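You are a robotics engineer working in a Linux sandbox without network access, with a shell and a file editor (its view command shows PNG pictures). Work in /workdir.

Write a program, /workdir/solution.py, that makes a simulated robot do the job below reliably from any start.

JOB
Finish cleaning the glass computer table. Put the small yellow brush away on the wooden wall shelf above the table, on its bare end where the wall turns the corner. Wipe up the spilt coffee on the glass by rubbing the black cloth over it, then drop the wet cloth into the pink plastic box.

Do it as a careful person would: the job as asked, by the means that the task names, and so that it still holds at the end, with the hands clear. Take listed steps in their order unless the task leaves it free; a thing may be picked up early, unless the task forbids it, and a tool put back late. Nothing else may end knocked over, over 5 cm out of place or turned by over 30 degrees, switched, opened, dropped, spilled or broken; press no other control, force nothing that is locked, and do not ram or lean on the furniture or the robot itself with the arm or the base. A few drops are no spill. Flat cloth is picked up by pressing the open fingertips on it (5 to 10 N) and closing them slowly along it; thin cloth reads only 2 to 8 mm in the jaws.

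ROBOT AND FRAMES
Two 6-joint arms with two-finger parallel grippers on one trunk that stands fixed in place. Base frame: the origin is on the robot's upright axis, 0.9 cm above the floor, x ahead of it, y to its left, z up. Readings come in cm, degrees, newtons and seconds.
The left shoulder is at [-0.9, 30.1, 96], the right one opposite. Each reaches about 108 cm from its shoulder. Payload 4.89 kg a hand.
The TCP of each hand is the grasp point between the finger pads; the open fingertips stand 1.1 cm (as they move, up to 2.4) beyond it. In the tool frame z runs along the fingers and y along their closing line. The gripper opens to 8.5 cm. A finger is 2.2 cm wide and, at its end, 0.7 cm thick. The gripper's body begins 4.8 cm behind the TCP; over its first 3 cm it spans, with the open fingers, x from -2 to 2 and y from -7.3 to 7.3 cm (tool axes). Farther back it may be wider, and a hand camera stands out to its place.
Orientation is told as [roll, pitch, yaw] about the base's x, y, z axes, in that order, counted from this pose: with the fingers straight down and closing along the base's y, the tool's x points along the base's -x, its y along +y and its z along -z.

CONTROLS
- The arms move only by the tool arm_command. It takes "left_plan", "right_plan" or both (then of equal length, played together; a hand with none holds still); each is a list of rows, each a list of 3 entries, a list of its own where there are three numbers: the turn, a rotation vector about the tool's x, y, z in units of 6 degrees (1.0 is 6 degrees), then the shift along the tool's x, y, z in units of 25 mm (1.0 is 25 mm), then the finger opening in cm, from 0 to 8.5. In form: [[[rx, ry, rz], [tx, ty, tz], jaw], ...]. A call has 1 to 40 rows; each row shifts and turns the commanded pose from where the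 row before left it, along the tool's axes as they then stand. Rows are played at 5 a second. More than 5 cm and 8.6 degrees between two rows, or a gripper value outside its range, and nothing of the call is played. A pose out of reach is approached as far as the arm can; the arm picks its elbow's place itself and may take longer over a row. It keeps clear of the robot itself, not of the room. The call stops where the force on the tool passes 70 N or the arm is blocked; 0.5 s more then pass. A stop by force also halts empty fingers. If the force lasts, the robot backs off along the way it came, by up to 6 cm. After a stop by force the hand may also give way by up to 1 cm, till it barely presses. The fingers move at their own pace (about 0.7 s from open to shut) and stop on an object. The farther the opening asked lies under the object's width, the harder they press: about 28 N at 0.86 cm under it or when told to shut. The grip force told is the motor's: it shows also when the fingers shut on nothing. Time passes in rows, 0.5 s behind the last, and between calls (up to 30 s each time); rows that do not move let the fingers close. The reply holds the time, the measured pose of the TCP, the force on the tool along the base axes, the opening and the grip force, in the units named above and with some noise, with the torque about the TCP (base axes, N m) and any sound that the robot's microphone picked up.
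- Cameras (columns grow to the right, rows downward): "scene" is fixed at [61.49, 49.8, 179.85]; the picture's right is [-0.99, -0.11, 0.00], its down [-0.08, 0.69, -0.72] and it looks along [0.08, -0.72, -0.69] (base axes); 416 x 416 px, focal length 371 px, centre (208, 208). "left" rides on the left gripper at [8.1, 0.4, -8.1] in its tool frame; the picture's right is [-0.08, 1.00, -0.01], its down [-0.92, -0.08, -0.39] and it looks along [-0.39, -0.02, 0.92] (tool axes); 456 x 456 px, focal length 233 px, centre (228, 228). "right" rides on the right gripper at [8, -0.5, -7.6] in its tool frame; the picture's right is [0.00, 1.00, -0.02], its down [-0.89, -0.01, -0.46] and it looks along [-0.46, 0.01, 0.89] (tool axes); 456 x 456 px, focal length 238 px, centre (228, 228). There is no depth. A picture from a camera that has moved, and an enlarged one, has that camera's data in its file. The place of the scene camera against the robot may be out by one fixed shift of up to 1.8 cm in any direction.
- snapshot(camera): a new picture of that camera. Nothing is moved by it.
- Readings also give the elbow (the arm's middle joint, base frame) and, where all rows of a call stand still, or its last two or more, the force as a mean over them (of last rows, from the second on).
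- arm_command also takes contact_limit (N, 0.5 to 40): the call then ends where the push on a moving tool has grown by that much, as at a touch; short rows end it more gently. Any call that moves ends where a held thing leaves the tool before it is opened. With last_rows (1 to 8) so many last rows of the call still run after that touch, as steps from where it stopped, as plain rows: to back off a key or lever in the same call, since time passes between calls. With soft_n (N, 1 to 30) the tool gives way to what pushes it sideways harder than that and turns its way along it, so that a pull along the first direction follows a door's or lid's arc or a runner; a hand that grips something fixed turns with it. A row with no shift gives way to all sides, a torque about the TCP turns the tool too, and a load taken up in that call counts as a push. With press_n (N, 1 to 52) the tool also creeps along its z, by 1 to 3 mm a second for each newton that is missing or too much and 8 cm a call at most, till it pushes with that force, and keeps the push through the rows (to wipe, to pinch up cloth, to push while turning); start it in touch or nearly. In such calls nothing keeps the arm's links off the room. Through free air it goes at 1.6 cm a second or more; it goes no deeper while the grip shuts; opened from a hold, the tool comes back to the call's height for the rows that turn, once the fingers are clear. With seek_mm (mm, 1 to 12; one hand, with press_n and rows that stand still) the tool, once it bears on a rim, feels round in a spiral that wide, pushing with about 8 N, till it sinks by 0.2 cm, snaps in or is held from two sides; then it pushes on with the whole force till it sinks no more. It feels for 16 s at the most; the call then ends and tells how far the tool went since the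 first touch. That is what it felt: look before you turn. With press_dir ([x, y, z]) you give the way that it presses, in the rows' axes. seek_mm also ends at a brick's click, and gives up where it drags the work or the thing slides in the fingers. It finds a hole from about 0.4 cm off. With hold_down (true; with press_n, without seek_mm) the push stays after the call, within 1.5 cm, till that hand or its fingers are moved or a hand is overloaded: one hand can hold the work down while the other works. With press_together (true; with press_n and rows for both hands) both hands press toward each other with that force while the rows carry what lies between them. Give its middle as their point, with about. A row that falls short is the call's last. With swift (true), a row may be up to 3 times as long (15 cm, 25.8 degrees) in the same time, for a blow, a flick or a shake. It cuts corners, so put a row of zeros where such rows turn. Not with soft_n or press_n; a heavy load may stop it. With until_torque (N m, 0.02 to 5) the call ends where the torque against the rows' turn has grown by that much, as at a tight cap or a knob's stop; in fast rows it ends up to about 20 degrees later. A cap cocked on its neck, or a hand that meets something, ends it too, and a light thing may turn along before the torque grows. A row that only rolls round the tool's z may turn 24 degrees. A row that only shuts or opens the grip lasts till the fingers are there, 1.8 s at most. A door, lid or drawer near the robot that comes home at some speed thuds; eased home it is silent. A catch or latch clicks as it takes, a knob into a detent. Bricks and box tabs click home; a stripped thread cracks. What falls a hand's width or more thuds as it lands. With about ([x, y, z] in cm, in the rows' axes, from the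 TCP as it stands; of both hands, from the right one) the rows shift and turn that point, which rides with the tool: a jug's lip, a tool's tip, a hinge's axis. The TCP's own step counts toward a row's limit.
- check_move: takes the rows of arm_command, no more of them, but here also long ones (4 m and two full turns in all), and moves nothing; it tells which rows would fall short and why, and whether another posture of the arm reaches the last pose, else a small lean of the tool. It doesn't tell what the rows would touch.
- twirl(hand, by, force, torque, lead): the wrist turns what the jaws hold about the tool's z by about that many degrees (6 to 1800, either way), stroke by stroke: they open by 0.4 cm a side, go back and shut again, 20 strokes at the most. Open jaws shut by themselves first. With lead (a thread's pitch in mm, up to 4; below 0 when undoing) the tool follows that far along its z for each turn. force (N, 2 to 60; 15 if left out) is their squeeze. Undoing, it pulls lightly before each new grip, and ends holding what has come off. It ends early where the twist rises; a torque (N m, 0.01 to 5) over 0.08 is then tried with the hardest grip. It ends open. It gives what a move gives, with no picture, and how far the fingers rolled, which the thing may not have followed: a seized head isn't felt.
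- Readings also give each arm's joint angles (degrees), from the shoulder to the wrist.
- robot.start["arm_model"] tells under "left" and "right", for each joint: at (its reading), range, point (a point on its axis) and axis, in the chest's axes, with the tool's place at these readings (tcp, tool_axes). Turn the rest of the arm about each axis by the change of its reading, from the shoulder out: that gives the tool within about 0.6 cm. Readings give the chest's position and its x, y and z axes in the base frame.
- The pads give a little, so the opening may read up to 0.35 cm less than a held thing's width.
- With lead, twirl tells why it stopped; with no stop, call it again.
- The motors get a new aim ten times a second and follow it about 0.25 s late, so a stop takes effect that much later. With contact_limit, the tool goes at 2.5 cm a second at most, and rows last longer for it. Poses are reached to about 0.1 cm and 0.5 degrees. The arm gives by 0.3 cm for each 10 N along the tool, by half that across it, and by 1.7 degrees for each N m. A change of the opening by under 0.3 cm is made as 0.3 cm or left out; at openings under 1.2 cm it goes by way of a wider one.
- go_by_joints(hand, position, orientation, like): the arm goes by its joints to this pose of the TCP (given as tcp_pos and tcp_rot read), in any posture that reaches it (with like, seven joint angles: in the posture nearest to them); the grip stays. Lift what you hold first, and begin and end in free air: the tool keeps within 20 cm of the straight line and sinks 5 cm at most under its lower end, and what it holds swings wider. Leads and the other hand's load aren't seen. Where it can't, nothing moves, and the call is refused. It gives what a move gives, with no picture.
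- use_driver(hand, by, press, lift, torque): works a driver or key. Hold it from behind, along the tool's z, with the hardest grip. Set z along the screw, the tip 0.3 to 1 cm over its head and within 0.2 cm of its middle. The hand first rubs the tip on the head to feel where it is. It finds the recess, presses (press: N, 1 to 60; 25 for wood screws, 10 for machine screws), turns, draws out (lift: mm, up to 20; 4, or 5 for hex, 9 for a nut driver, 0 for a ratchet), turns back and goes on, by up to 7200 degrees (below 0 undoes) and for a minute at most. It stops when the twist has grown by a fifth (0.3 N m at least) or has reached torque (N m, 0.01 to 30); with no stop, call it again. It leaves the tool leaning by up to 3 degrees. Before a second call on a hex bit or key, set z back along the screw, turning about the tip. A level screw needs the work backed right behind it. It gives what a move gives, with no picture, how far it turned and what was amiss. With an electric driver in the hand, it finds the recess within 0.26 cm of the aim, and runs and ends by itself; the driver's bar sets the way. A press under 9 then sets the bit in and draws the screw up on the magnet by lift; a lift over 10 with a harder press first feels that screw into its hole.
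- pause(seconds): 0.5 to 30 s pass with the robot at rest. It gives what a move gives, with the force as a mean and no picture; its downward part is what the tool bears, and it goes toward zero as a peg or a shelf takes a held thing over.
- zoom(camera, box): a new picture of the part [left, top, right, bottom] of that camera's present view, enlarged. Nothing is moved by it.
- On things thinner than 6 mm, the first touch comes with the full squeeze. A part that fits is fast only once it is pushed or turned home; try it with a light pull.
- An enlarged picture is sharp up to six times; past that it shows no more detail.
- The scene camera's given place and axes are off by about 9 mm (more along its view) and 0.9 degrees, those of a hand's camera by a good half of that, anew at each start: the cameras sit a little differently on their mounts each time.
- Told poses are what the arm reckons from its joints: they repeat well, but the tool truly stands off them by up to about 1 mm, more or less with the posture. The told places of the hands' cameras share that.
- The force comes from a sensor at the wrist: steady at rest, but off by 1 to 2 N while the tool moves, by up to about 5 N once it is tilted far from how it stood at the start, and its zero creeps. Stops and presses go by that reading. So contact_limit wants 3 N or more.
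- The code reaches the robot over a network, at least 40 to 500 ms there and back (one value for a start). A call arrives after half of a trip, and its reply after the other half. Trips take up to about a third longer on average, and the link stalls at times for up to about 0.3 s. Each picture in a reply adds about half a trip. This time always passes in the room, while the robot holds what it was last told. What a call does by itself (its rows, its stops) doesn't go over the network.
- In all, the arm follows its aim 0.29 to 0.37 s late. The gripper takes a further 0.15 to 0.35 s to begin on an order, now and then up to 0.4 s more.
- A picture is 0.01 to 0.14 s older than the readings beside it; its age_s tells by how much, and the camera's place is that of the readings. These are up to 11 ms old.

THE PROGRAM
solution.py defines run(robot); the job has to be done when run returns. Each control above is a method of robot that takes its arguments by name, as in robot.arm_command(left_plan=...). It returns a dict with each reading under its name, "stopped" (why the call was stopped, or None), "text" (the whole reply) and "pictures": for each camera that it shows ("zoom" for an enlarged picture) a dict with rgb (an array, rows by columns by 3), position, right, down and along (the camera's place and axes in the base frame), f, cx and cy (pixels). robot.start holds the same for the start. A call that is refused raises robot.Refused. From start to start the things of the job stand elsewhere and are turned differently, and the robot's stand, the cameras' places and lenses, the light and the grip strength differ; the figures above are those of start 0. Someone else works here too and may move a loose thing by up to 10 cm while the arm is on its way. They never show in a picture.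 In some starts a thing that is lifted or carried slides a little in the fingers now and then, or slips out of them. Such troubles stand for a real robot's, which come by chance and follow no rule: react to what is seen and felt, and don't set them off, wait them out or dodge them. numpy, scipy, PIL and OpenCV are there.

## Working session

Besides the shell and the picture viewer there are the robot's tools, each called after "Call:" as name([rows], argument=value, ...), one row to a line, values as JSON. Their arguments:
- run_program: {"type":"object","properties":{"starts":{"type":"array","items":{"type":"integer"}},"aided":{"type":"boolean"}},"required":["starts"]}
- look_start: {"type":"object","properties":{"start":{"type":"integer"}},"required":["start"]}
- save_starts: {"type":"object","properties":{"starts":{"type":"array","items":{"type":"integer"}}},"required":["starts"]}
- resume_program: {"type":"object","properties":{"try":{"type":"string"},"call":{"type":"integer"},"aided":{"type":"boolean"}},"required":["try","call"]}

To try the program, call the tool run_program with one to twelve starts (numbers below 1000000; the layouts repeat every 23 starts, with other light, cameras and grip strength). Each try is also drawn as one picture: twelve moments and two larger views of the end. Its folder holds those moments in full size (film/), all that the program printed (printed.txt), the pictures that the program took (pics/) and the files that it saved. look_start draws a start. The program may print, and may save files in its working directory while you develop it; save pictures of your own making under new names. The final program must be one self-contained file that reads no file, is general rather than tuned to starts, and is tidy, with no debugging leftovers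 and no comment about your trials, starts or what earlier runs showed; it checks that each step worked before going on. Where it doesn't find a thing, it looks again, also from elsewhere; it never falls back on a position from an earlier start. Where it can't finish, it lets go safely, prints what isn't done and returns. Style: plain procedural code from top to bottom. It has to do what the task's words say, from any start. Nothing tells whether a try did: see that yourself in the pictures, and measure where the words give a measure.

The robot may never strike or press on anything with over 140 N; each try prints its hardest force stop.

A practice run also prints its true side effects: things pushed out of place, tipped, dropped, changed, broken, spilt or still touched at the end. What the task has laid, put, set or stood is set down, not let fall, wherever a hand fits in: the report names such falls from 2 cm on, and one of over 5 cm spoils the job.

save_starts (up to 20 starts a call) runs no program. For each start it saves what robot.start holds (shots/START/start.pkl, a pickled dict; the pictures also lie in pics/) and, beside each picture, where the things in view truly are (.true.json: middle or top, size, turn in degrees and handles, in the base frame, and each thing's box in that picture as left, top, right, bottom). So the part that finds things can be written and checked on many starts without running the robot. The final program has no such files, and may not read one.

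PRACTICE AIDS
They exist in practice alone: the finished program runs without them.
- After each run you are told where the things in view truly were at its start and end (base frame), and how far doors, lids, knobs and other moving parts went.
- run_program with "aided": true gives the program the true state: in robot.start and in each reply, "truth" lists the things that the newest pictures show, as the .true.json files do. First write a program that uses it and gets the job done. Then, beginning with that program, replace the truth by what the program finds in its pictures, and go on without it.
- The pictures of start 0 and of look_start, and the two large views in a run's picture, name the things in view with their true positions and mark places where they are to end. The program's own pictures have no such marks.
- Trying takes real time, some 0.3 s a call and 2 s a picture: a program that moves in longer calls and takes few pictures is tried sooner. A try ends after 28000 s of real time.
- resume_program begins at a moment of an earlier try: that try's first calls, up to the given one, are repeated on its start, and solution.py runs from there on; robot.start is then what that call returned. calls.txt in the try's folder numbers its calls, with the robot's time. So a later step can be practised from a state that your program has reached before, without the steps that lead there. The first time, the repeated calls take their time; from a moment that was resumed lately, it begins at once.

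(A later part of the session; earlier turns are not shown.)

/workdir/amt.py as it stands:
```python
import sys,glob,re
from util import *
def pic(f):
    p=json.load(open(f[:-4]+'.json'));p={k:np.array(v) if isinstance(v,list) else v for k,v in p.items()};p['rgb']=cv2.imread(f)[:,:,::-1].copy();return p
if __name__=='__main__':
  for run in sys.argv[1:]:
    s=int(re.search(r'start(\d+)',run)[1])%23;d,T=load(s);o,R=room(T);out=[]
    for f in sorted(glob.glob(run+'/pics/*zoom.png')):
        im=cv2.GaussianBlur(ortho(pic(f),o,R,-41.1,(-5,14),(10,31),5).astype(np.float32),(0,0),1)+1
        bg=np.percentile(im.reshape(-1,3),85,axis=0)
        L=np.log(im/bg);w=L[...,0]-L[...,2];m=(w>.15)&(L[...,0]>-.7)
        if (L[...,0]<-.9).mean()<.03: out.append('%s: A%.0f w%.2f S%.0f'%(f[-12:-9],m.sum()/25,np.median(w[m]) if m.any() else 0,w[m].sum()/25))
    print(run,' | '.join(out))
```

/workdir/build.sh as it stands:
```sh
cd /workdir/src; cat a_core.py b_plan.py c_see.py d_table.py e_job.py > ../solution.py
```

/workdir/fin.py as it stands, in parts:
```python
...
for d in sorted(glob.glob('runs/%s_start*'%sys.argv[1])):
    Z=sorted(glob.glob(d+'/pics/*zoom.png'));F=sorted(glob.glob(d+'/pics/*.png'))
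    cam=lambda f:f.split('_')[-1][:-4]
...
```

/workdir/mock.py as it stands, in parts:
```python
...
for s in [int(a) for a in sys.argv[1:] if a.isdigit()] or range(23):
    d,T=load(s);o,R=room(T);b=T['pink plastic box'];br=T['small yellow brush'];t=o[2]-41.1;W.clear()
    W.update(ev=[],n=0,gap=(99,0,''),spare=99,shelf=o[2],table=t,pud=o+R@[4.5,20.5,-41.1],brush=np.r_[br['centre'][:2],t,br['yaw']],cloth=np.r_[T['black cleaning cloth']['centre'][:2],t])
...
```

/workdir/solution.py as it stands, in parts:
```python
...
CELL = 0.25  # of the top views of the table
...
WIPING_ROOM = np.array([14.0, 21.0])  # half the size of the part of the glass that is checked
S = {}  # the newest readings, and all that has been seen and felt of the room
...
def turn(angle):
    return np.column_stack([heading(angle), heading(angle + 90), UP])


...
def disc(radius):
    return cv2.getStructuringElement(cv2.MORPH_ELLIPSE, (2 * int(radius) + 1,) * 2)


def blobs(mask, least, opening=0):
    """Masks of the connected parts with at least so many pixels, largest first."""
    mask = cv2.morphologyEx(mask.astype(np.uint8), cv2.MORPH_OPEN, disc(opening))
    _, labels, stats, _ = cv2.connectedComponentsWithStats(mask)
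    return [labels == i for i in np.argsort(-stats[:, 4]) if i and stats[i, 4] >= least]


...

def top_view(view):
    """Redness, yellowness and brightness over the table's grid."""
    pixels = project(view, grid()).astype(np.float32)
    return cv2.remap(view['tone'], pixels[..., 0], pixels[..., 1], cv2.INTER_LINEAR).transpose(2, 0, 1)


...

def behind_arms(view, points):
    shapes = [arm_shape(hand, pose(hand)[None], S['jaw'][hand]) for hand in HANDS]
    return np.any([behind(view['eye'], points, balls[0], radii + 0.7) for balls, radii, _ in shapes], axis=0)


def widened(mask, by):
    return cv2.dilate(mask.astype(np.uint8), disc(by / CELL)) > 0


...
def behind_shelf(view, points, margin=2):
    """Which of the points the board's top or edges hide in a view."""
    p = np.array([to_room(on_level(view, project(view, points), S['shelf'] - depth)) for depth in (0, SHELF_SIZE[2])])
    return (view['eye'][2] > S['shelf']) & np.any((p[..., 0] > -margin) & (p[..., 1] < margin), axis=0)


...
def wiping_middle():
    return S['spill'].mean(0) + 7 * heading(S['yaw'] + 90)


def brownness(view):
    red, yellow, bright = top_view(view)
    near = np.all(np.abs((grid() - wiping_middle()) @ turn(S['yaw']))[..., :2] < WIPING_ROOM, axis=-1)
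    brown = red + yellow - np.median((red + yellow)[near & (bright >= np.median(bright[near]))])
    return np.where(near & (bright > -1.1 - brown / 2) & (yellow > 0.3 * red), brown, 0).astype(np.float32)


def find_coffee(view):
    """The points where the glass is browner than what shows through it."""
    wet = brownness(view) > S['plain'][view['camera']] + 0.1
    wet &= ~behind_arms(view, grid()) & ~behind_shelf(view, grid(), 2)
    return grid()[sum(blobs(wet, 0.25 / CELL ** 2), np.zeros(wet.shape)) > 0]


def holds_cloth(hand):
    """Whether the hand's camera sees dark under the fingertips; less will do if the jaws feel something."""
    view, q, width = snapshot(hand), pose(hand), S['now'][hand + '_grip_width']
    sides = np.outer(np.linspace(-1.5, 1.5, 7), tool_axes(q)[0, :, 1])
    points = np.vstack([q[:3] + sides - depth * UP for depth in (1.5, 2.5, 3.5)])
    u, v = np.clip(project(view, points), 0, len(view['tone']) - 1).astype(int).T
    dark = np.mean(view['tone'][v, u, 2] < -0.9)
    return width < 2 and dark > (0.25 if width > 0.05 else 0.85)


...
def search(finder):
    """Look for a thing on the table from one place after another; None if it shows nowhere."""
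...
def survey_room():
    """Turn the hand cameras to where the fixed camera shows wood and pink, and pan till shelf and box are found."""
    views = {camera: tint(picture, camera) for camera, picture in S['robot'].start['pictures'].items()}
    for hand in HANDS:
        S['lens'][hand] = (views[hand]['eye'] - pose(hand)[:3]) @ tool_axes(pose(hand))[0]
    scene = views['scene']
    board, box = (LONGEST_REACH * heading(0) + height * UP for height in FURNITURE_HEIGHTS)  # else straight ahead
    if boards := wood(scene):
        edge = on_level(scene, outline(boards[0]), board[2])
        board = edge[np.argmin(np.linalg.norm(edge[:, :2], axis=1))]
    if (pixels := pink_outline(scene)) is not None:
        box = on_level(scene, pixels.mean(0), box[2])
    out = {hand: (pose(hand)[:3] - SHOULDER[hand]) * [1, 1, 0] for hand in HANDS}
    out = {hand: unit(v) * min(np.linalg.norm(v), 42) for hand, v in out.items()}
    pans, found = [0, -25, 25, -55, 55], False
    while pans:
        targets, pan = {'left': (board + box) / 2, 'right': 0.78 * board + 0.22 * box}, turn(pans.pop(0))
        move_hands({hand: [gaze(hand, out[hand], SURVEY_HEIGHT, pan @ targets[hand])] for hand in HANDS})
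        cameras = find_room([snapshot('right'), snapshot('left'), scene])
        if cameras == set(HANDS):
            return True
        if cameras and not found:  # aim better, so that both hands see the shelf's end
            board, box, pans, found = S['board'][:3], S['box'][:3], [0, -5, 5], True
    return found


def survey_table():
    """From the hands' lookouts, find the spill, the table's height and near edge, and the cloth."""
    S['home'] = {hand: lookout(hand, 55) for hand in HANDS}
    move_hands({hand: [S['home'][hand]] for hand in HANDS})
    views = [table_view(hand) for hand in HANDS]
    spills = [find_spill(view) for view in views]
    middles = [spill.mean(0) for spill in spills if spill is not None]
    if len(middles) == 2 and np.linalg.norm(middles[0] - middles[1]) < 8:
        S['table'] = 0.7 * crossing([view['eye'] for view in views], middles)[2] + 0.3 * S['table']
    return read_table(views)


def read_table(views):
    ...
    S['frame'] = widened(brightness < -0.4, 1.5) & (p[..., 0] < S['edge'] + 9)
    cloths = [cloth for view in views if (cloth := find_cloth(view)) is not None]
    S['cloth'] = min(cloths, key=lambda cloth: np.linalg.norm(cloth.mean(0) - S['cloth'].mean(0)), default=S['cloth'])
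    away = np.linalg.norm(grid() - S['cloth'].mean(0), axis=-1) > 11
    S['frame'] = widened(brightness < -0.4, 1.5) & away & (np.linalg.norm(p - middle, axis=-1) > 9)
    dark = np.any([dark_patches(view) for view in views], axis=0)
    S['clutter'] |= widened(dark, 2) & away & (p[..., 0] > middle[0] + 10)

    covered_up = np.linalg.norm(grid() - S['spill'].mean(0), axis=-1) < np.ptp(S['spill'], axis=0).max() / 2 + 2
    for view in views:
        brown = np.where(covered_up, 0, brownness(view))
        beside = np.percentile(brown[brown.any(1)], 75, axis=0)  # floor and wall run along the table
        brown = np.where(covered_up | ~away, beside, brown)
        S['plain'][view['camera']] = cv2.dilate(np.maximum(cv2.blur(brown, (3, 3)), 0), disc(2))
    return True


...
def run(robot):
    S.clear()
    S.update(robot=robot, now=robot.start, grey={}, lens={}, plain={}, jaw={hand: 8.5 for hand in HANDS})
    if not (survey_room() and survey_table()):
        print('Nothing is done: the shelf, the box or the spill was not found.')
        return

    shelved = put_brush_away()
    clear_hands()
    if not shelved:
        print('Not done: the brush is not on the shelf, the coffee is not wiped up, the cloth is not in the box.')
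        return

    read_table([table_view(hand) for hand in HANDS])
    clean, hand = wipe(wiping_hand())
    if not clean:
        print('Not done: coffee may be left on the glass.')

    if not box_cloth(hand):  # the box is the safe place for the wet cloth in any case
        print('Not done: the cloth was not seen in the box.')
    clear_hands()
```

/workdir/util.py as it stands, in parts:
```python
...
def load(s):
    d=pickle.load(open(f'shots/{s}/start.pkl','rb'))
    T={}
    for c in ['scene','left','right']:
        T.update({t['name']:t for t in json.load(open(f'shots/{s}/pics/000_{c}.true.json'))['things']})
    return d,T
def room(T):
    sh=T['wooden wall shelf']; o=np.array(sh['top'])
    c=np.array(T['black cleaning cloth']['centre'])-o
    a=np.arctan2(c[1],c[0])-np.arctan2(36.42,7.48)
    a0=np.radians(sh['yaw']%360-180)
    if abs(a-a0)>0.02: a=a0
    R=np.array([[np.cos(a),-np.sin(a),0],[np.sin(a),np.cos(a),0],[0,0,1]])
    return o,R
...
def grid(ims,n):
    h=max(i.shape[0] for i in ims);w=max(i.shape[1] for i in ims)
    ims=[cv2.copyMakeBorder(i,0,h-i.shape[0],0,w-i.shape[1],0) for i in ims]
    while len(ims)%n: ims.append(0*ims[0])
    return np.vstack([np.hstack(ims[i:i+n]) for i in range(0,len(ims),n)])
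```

View /workdir/pics/m.png

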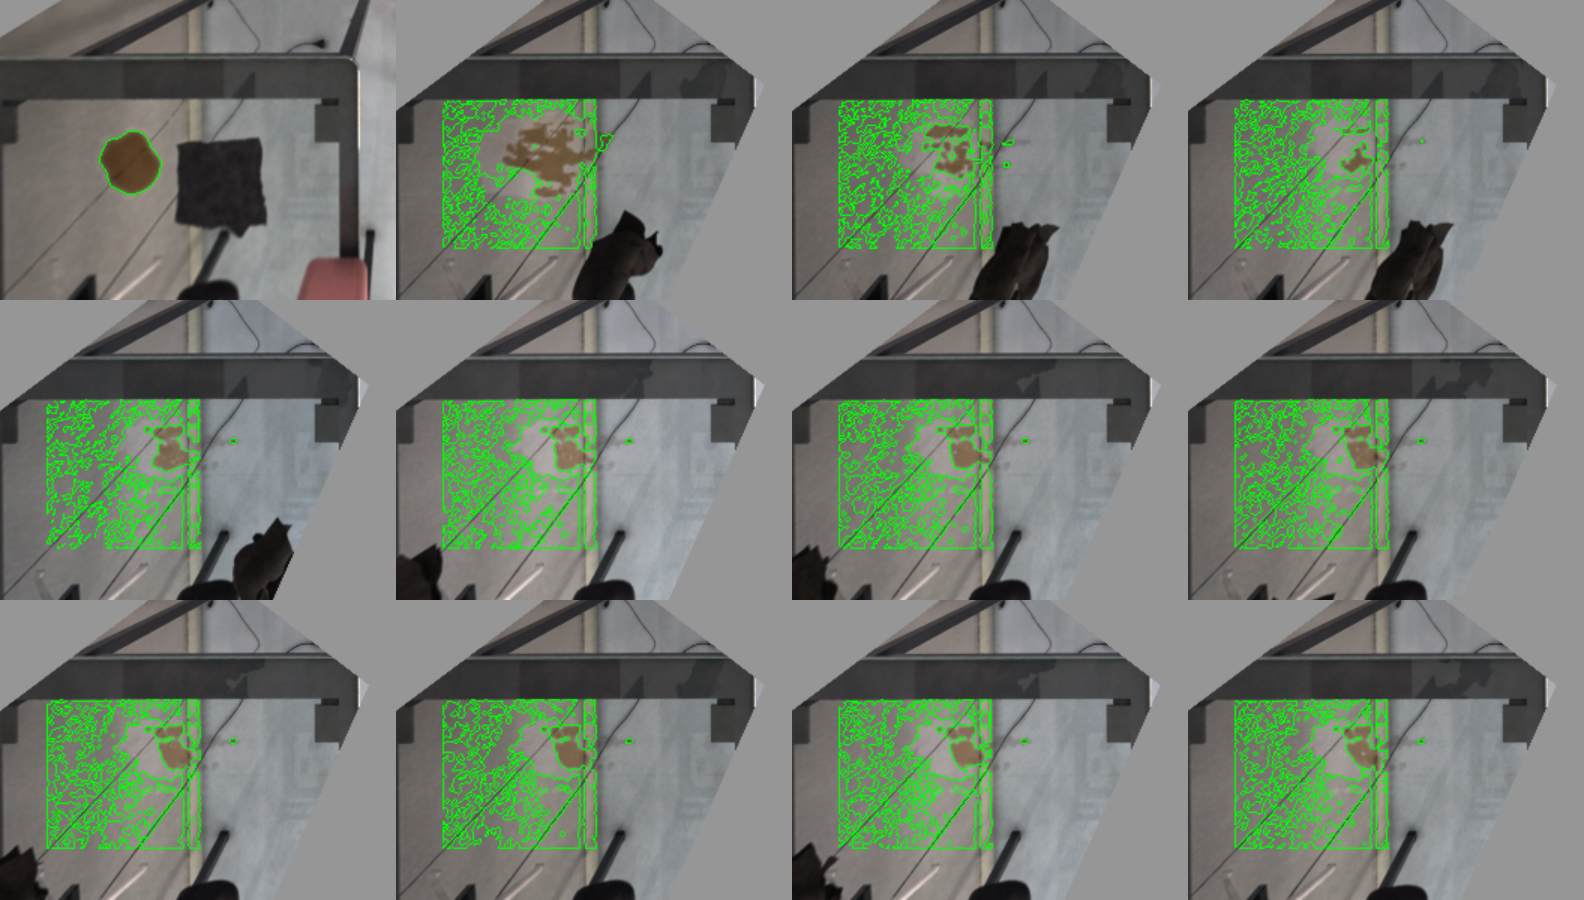

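```bash
cd /workdir && cp -r src src_021 && cp solution.py sol_021.py && cat ed.py && grep -n "brownness\|'plain'\|WIPING_ROOM" src/*.py && cat > fix5.py <<'E'
from ed import *
s=open(D).read()
a=s.index('def brownness(view):');b=s.index('def holds_cloth(hand):')
s=s[:a]+'''def in_wiping_room():
    return np.all(np.abs((grid() - wiping_middle()) @ turn(S['yaw']))[..., :2] < WIPING_ROOM, axis=-1)


def plain_glass(view, covered_up):
    """How brown the clean glass looks in a view, filled in where it is covered up."""
    red, yellow, _ = top_view(view)
    brown = cv2.blur(red + yellow, (3, 3))
    known = ~covered_up & widened(in_wiping_room(), 3).any(1, keepdims=True)
    beside = np.nanpercentile(np.where(known, brown, np.nan), 75, axis=0)  # floor and wall run along the table
    return cv2.dilate(np.where(covered_up, beside, brown), disc(2))


def find_coffee(view):
    """The points where the glass is browner than what shows through it."""
    red, yellow, bright = top_view(view)
    browner = red + yellow - S['plain'][view['camera']]
    browner -= np.median(browner[in_wiping_room()])  # the colour cast differs from picture to picture
    wet = (browner > 0.12) & (bright > -1.1 - browner / 2) & (yellow > 0.3 * red)
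    wet &= in_wiping_room() & ~behind_arms(view, grid()) & ~behind_shelf(view, grid())
    return grid()[sum(blobs(wet, 0.25 / CELL ** 2), np.zeros(wet.shape)) > 0]


'''+s[b:]
open(D,'w').write(s)
for f in (D,E):
    s=open(f).read()
    if '    covered_up = np.linalg.norm(grid()' in s:
        a=s.index('    covered_up = np.linalg.norm(grid()');b=s.index('    return True',a)
        s=s[:a]+'''    puddle = np.linalg.norm(grid() - S['spill'].mean(0), axis=-1) < np.ptp(S['spill'], axis=0).max() / 2 + 2
    S['plain'] = {view['camera']: plain_glass(view, puddle | ~away) for view in views}
'''+s[b:]
    s=s.replace(" plain={},","")
    open(f,'w').write(s)
E
python3 fix5.py && sh build.sh && diff sol_021.py solution.py
cat > t31.py <<'E'
# replay of the coffee finder, old against new
import glob,sys,re,warnings
from amt import pic
import util,cv2
import numpy as np
from multiprocessing import Pool
def one(run):
    s=int(re.search(r'start(\d+)',run)[1]);_,T=util.load(s%23);o,R=util.room(T);b=T['pink plastic box'];t=o[2]-41.1
    F=sorted(glob.glob(run+'/pics/*.png'));cam=lambda f:f.split('_')[-1][:-4]
    Z=[(i,f,cam(F[i-1])) for i,f in enumerate(F) if cam(f)=='zoom']
    ck=[(i,f,c) for i,f,c in Z if c!='scene' and i+2<len(F) and cam(F[i+1])==('left' if c=='right' else 'right') and cam(F[i+2])!='zoom' and i>24]
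    fs=np.array([pic(f)['f'] for _,f,_ in ck]);ck=[k for k,x in zip(ck,fs) if k[2]==ck[-1][2] and abs(x/fs[-1]-1)<.02]
    if not ck: return run,None,[]
    bg={c:[f for i,f,k in Z if k==c and i<ck[0][0]][-1] for c in('left','right')}
    out=[];ims=[]
    for src in ('sol_021.py','solution.py'):
        G={};exec(open(src).read(),G);S=G['S'];S.update(grey={},plain={},lens={})
        for c in bg:G['tint'](pic(run+'/pics/000_%s.png'%c),c)
        S.update(yaw=G['bearing'](R[:,0]),corner=(o+R@[-15,13,0])*[1,1,0],shelf=o[2],table=t,depth=27.5,box=np.r_[b['centre'][:2],t,b['yaw']+90,b['size'][1],b['size'][0],b['size'][2]])
        V=[G['tint'](pic(bg[c]),c) for c in bg]
        G['behind_arms']=lambda v,p:np.zeros(p.shape[:-1],bool)
        G['search']=lambda f:next((r for v in V if (r:=f(v)) is not None),None)
        if not G['read_table'](V): return run,None,[]
        a=[]
        for _,f,c in ck:
            v=G['tint'](pic(f),c);p=G['find_coffee'](v);a.append(round(len(p)/16,1))
            if src=='solution.py':
                r,y,br=G['top_view'](v);m=np.zeros(r.shape,bool);ij=((G['to_room'](p)[:,:2]-[-8,-14])*4).round().astype(int);m[ij[:,0],ij[:,1]]=1
                im=np.clip(150*np.exp(np.dstack([br-y,br,br+r])),0,255).astype('uint8');im[~m&(cv2.dilate(m.astype('uint8'),np.ones((3,3)))>0)]=(0,255,0);im=im[45:175,20:215].copy();cv2.putText(im,str(s),(3,12),0,.4,(0,255,255));ims.append(im)
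        out.append(a)
    return run,out,ims
if __name__=='__main__':
    runs=sorted(sum([glob.glob('runs/%s*'%a) for a in sys.argv[2:]],[]));ims=[]
    for run,out,im in Pool(4).map(one,runs):
        print(run[5:],*(out or ['-']));ims+=im[-int(sys.argv[1]):]
    cv2.imwrite('pics/m.png',cv2.resize(util.grid(ims,6),None,fx=1.3,fy=1.3))
E
python3 t31.py 1 016 020 021
```

```text
def sub(f,a,b,cnt=1):
    s=open(f).read();assert a in s,(f,a);open(f,'w').write(s.replace(a,b,cnt))
def cut(f,a,b,new):
    s=open(f).read();i=s.index(a);j=s.index(b,i) if b else len(s);open(f,'w').write(s[:i]+new+s[j:])
A,B,C,D,E=['src/'+n+'.py' for n in ('a_core','b_plan','c_see','d_table','e_job')]
src/a_core.py:43:WIPING_ROOM = np.array([14.0, 21.0])  # half the size of the part of the glass that is checked
src/d_table.py:171:def brownness(view):
src/d_table.py:173:    near = np.all(np.abs((grid() - wiping_middle()) @ turn(S['yaw']))[..., :2] < WIPING_ROOM, axis=-1)
src/d_table.py:180:    wet = brownness(view) > S['plain'][view['camera']] + 0.1
src/e_job.py:68:        brown = np.where(covered_up, 0, brownness(view))
src/e_job.py:71:        S['plain'][view['camera']] = cv2.dilate(np.maximum(cv2.blur(brown, (3, 3)), 0), disc(2))
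src/e_job.py:360:        coffee = find_coffee(close_up(OTHER[hand], wiping_middle() + SQUARE * WIPING_ROOM @ turn(S['yaw']).T[:2]))
626,630c626,636
< def brownness(view):
<     red, yellow, bright = top_view(view)
<     near = np.all(np.abs((grid() - wiping_middle()) @ turn(S['yaw']))[..., :2] < WIPING_ROOM, axis=-1)
<     brown = red + yellow - np.median((red + yellow)[near & (bright >= np.median(bright[near]))])
<     return np.where(near & (bright > -1.1 - brown / 2) & (yellow > 0.3 * red), brown, 0).astype(np.float32)
---
> def in_wiping_room():
>     return np.all(np.abs((grid() - wiping_middle()) @ turn(S['yaw']))[..., :2] < WIPING_ROOM, axis=-1)
> 
> 
> def plain_glass(view, covered_up):
>     """How brown the clean glass looks in a view, filled in where it is covered up."""
>     red, yellow, _ = top_view(view)
>     brown = cv2.blur(red + yellow, (3, 3))
>     known = ~covered_up & widened(in_wiping_room(), 3).any(1, keepdims=True)
>     beside = np.nanpercentile(np.where(known, brown, np.nan), 75, axis=0)  # floor and wall run along the table
>     return cv2.dilate(np.where(covered_up, beside, brown), disc(2))
635,636c641,645
<     wet = brownness(view) > S['plain'][view['camera']] + 0.1
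<     wet &= ~behind_arms(view, grid()) & ~behind_shelf(view, grid(), 2)
---
>     red, yellow, bright = top_view(view)
>     browner = red + yellow - S['plain'][view['camera']]
>     browner -= np.median(browner[in_wiping_room()])  # the colour cast differs from picture to picture
>     wet = (browner > 0.12) & (bright > -1.1 - browner / 2) & (yellow > 0.3 * red)
>     wet &= in_wiping_room() & ~behind_arms(view, grid()) & ~behind_shelf(view, grid())
761,766c770,771
<     covered_up = np.linalg.norm(grid() - S['spill'].mean(0), axis=-1) < np.ptp(S['spill'], axis=0).max() / 2 + 2
<     for view in views:
<         brown = np.where(covered_up, 0, brownness(view))
<         beside = np.percentile(brown[brown.any(1)], 75, axis=0)  # floor and wall run along the table
<         brown = np.where(covered_up | ~away, beside, brown)
<         S['plain'][view['camera']] = cv2.dilate(np.maximum(cv2.blur(brown, (3, 3)), 0), disc(2))
---
>     puddle = np.linalg.norm(grid() - S['spill'].mean(0), axis=-1) < np.ptp(S['spill'], axis=0).max() / 2 + 2
>     S['plain'] = {view['camera']: plain_glass(view, puddle | ~away) for view in views}
1209c1214
<     S.update(robot=robot, now=robot.start, grey={}, lens={}, plain={}, jaw={hand: 8.5 for hand in HANDS})
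---
>     S.update(robot=robot, now=robot.start, grey={}, lens={}, jaw={hand: 8.5 for hand in HANDS})
016_start161 [30.0, 24.6, 25.1, 16.3, 4.1, 0.0] [28.9, 23.0, 23.4, 15.3, 4.0, 0.0]
016_start162 [71.2, 35.9, 32.2, 25.5, 17.1, 5.0, 0.0] [67.2, 34.6, 30.9, 24.4, 16.1, 4.9, 0.0]
016_start163 [64.8, 35.8, 32.0, 28.6, 24.8, 11.1, 0.0] [63.8, 35.4, 31.9, 28.6, 24.6, 11.0, 0.0]
016_start164 [38.9, 26.8, 34.9, 13.9, 0.8] [35.9, 26.3, 29.1, 13.9, 0.0]
016_start165 [38.5, 58.4, 51.6, 36.4, 22.4, 7.1, 0.0] [37.0, 58.2, 51.1, 36.0, 22.5, 6.9, 0.0]
016_start166 [85.4, 23.2, 21.2, 8.1, 2.8, 0.0] [90.5, 26.9, 23.4, 9.0, 3.2, 0.0]
016_start167 [21.8, 23.8, 18.4, 3.1, 0.0, 0.0] [19.5, 21.9, 17.0, 3.2, 0.0, 0.0]
016_start168 [39.6, 30.9, 34.0, 22.7, 3.4, 0.0] [39.5, 31.1, 34.4, 23.8, 4.2, 0.0]
016_start169 [84.7, 52.4, 33.9, 32.3, 22.8, 5.0, 0.0] [82.5, 51.2, 32.6, 31.6, 22.6, 4.6, 0.0]
016_start170 [81.3, 81.3, 81.4] [80.1, 80.1, 80.0]
016_start171 [39.0, 33.4, 33.8, 24.6, 16.5, 7.6, 0.0] [38.9, 33.1, 33.3, 24.6, 16.3, 7.6, 0.0]
016_start172 [51.7, 16.1, 23.6, 18.1, 10.4, 2.7, 0.0] [54.7, 18.6, 26.9, 21.8, 16.9, 6.7, 0.0]
020_start168 [28.9, 33.1, 26.0, 20.9, 13.5, 3.9, 0.0] [29.3, 32.8, 26.3, 21.9, 15.1, 4.6, 0.0]
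020_start170 [105.6, 32.3, 32.6, 30.4, 16.3, 2.7, 2.9, 2.6, 2.4, 2.6, 0.0] [102.1, 31.8, 32.6, 30.4, 16.3, 0.0, 0.0, 0.0, 0.0, 0.0, 0.0]
020_start173 [71.1, 15.1, 6.5, 0.0] [89.2, 27.3, 13.7, 0.0]
020_start174 [72.1, 31.4, 31.9, 22.9, 11.4, 0.3, 0.0] [70.2, 31.9, 32.2, 23.0, 11.6, 0.0, 0.0]
020_start175 [56.1, 35.5, 35.1, 26.2, 14.6, 0.0] [55.3, 34.9, 34.6, 25.9, 14.3, 0.0]
020_start176 [42.9, 27.6, 23.9, 7.2, 0.0] [41.1, 27.4, 23.5, 7.2, 0.0]
020_start177 -
020_start178 [81.0, 28.2, 30.6, 22.8, 11.9, 0.2] [74.4, 28.6, 30.1, 23.2, 13.2, 0.0]
020_start179 [103.4, 64.1, 29.9, 33.4, 21.4, 2.4, 0.0] [94.6, 53.6, 27.7, 30.9, 19.6, 1.4, 0.0]
020_start180 [110.0, 69.5, 35.3, 30.2, 25.5, 13.1, 0.0] [105.0, 64.1, 33.4, 28.9, 24.1, 12.1, 0.0]
020_start181 [33.4, 41.0, 35.3, 28.1, 12.2, 0.0] [33.0, 40.6, 35.2, 27.9, 12.1, 0.0]
020_start183 [109.4, 62.4, 29.6, 27.9, 2.2, 0.0] [106.5, 61.1, 28.8, 27.1, 2.1, 0.0]
021_start177 [119.2, 27.1, 32.9, 25.5, 22.3, 12.4, 1.2, 0.0] [118.7, 27.1, 32.6, 25.4, 22.0, 12.4, 1.2, 0.0]
021_start230 [99.8, 66.6, 28.1, 19.7, 13.6, 2.4, 0.0] [95.4, 61.9, 25.9, 18.7, 12.1, 1.8, 0.0]
021_start232 [95.6, 54.2, 38.2, 33.3, 28.9, 18.6, 1.6, 0.0] [95.4, 52.8, 37.8, 32.6, 28.6, 18.1, 1.6, 0.0]
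021_start234 [114.0, 60.9, 37.2, 22.9, 9.9, 0.0] [110.8, 56.9, 34.6, 21.1, 9.0, 0.0]
021_start235 [65.6, 27.9, 23.4, 16.6, 0.9, 0.0] [55.4, 29.1, 22.8, 16.6, 1.3, 0.0]
021_start237 [99.5, 38.2, 36.4, 35.1, 31.1, 20.4, 10.3, 0.8, 0.0] [96.9, 37.7, 35.0, 34.0, 30.1, 19.0, 9.4, 0.9, 0.0]
021_start240 [105.8, 68.6, 38.2, 29.4, 29.9, 18.8, 1.1, 0.0] [101.4, 63.8, 36.5, 28.3, 28.1, 17.6, 1.0, 0.0]
021_start244 [442.6, 343.2, 345.6, 290.6, 404.8, 424.9, 446.9, 428.8, 430.8, 410.1, 427.8, 418.0, 424.4, 412.9, 406.2, 445.4, 431.6, 433.2, 429.6, 433.7] [97.7, 36.0, 12.7, 28.5, 27.8, 26.2, 26.1, 26.0, 26.7, 25.0, 24.2, 23.6, 24.9, 24.2, 23.4, 24.5, 24.4, 25.1, 25.4, 23.6]
021_start246 [72.9, 38.7, 27.1, 22.3, 7.7, 0.0] [70.6, 36.6, 25.2, 21.3, 6.6, 0.0]
021_start247 [106.8, 48.6, 37.5, 33.7, 35.2, 25.0, 10.3, 0.6, 0.0] [104.5, 47.0, 37.4, 34.0, 35.4, 25.5, 10.6, 0.6, 0.0]
021_start250 [118.5, 64.2, 42.5, 29.2, 22.1, 15.1, 1.8, 0.0] [114.9, 59.9, 41.8, 28.8, 21.2, 14.8, 1.1, 0.0]
021_start251 [142.1, 97.6, 40.3, 32.8, 28.9, 20.9, 5.6, 0.0] [140.7, 96.8, 39.7, 32.6, 28.5, 20.3, 5.4, 0.0]
```

View /workdir/pics/m.png

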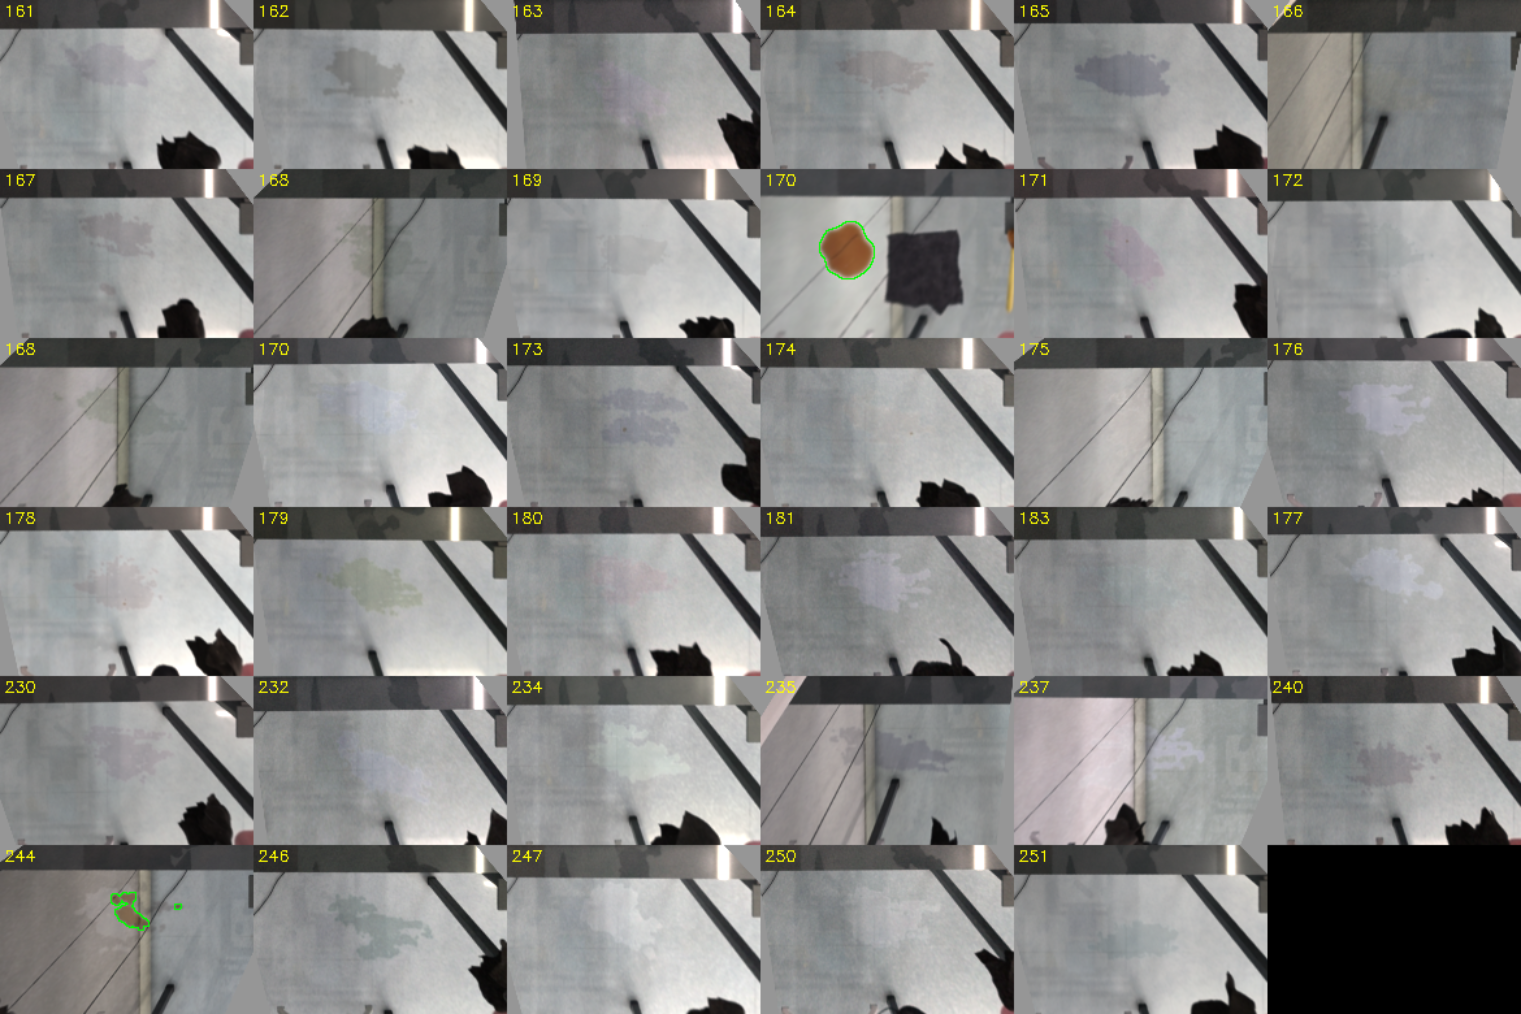

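```bash
cd /workdir && grep -n "def in_wiping_room" -A24 solution.py
```

```text
626:def in_wiping_room():
627-    return np.all(np.abs((grid() - wiping_middle()) @ turn(S['yaw']))[..., :2] < WIPING_ROOM, axis=-1)
628-
629-
630-def plain_glass(view, covered_up):
631-    """How brown the clean glass looks in a view, filled in where it is covered up."""
632-    red, yellow, _ = top_view(view)
633-    brown = cv2.blur(red + yellow, (3, 3))
634-    known = ~covered_up & widened(in_wiping_room(), 3).any(1, keepdims=True)
635-    beside = np.nanpercentile(np.where(known, brown, np.nan), 75, axis=0)  # floor and wall run along the table
636-    return cv2.dilate(np.where(covered_up, beside, brown), disc(2))
637-
638-
639-def find_coffee(view):
640-    """The points where the glass is browner than what shows through it."""
641-    red, yellow, bright = top_view(view)
642-    browner = red + yellow - S['plain'][view['camera']]
643-    browner -= np.median(browner[in_wiping_room()])  # the colour cast differs from picture to picture
644-    wet = (browner > 0.12) & (bright > -1.1 - browner / 2) & (yellow > 0.3 * red)
645-    wet &= in_wiping_room() & ~behind_arms(view, grid()) & ~behind_shelf(view, grid())
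646-    return grid()[sum(blobs(wet, 0.25 / CELL ** 2), np.zeros(wet.shape)) > 0]
647-
648-
649-def holds_cloth(hand):
650-    """Whether the hand's camera sees dark under the fingertips; less will do if the jaws feel something."""
```

```bash
cd /workdir && sed 's/browner > 0.12/browner > 0.09/' solution.py > /tmp/sol_low.py && sed "s#('sol_021.py','solution.py')#('/tmp/sol_low.py','solution.py')#" t31.py > t32.py && python3 t32.py 1 016 020 021 | awk '{print}' | sed -E 's/\[[^]]*, ([0-9.]+, [0-9.]+)\]/[.. \1]/g'; cat mk.sh; awk 'length>120' solution.py | wc -l; python3 -m pyflakes solution.py 2>&1 | head; python3 mock.py 14 3 2>&1 | tail -3
```

```text
016_start161 [.. 4.4, 0.0] [.. 4.0, 0.0]
016_start162 [.. 5.6, 0.0] [.. 4.9, 0.0]
016_start163 [.. 11.6, 0.0] [.. 11.0, 0.0]
016_start164 [.. 16.1, 1.5] [.. 13.9, 0.0]
016_start165 [.. 7.8, 0.0] [.. 6.9, 0.0]
016_start166 [.. 3.7, 0.2] [.. 3.2, 0.0]
016_start167 [.. 0.0, 0.0] [.. 0.0, 0.0]
016_start168 [.. 5.3, 0.0] [.. 4.2, 0.0]
016_start169 [.. 5.3, 0.0] [.. 4.6, 0.0]
016_start170 [.. 82.6, 82.8] [.. 80.1, 80.0]
016_start171 [.. 7.6, 0.0] [.. 7.6, 0.0]
016_start172 [.. 7.8, 0.0] [.. 6.7, 0.0]
020_start168 [.. 5.2, 0.0] [.. 4.6, 0.0]
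020_start170 [.. 0.0, 0.0] [.. 0.0, 0.0]
020_start173 [.. 14.9, 0.0] [.. 13.7, 0.0]
020_start174 [.. 0.4, 0.0] [.. 0.0, 0.0]
020_start175 [.. 15.3, 0.0] [.. 14.3, 0.0]
020_start176 [.. 8.1, 0.0] [.. 7.2, 0.0]
020_start177 -
020_start178 [.. 17.3, 4.1] [.. 13.2, 0.0]
020_start179 [.. 1.9, 0.0] [.. 1.4, 0.0]
020_start180 [.. 13.1, 0.0] [.. 12.1, 0.0]
020_start181 [.. 12.9, 0.0] [.. 12.1, 0.0]
020_start183 [.. 2.5, 0.0] [.. 2.1, 0.0]
021_start177 [.. 1.5, 0.0] [.. 1.2, 0.0]
021_start230 [.. 2.4, 0.0] [.. 1.8, 0.0]
021_start232 [.. 2.1, 0.0] [.. 1.6, 0.0]
021_start234 [.. 10.1, 0.0] [.. 9.0, 0.0]
021_start235 [.. 1.7, 0.0] [.. 1.3, 0.0]
021_start237 [.. 1.0, 0.0] [.. 0.9, 0.0]
021_start240 [.. 1.2, 0.0] [.. 1.0, 0.0]
021_start244 [.. 27.2, 25.5] [.. 25.4, 23.6]
021_start246 [.. 8.1, 0.0] [.. 6.6, 0.0]
021_start247 [.. 0.8, 0.0] [.. 0.6, 0.0]
021_start250 [.. 2.4, 0.0] [.. 1.1, 0.0]
021_start251 [.. 6.1, 0.0] [.. 5.4, 0.0]
export OMP_NUM_THREADS=1; python3 mock.py $1 0 1 2 3 4 5 6 7 8 9 10 > m1.txt 2>&1 & python3 mock.py $1 11 12 13 14 15 16 17 18 19 20 21 22 > m2.txt 2>&1; wait; cat m1.txt m2.txt
0
python3.13: No module named pyflakes
14 t207 cpu16 gap2.3@192[42. 42. 86.]box_cloth/drop_cloth/set_jaw sp3.6 | r:b l10 o0 >[14, -9, 0] l10 r:c l25 o0 >[42, 42, 11] l45
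3 t198 cpu10 gap2.5@185[42. 42. 83.]box_cloth/drop_cloth/set_jaw sp2.9 | r:b l15 o0 >[14, -11, 0] l15 l:c l25 o0 >[42, 42, 8] l15
```

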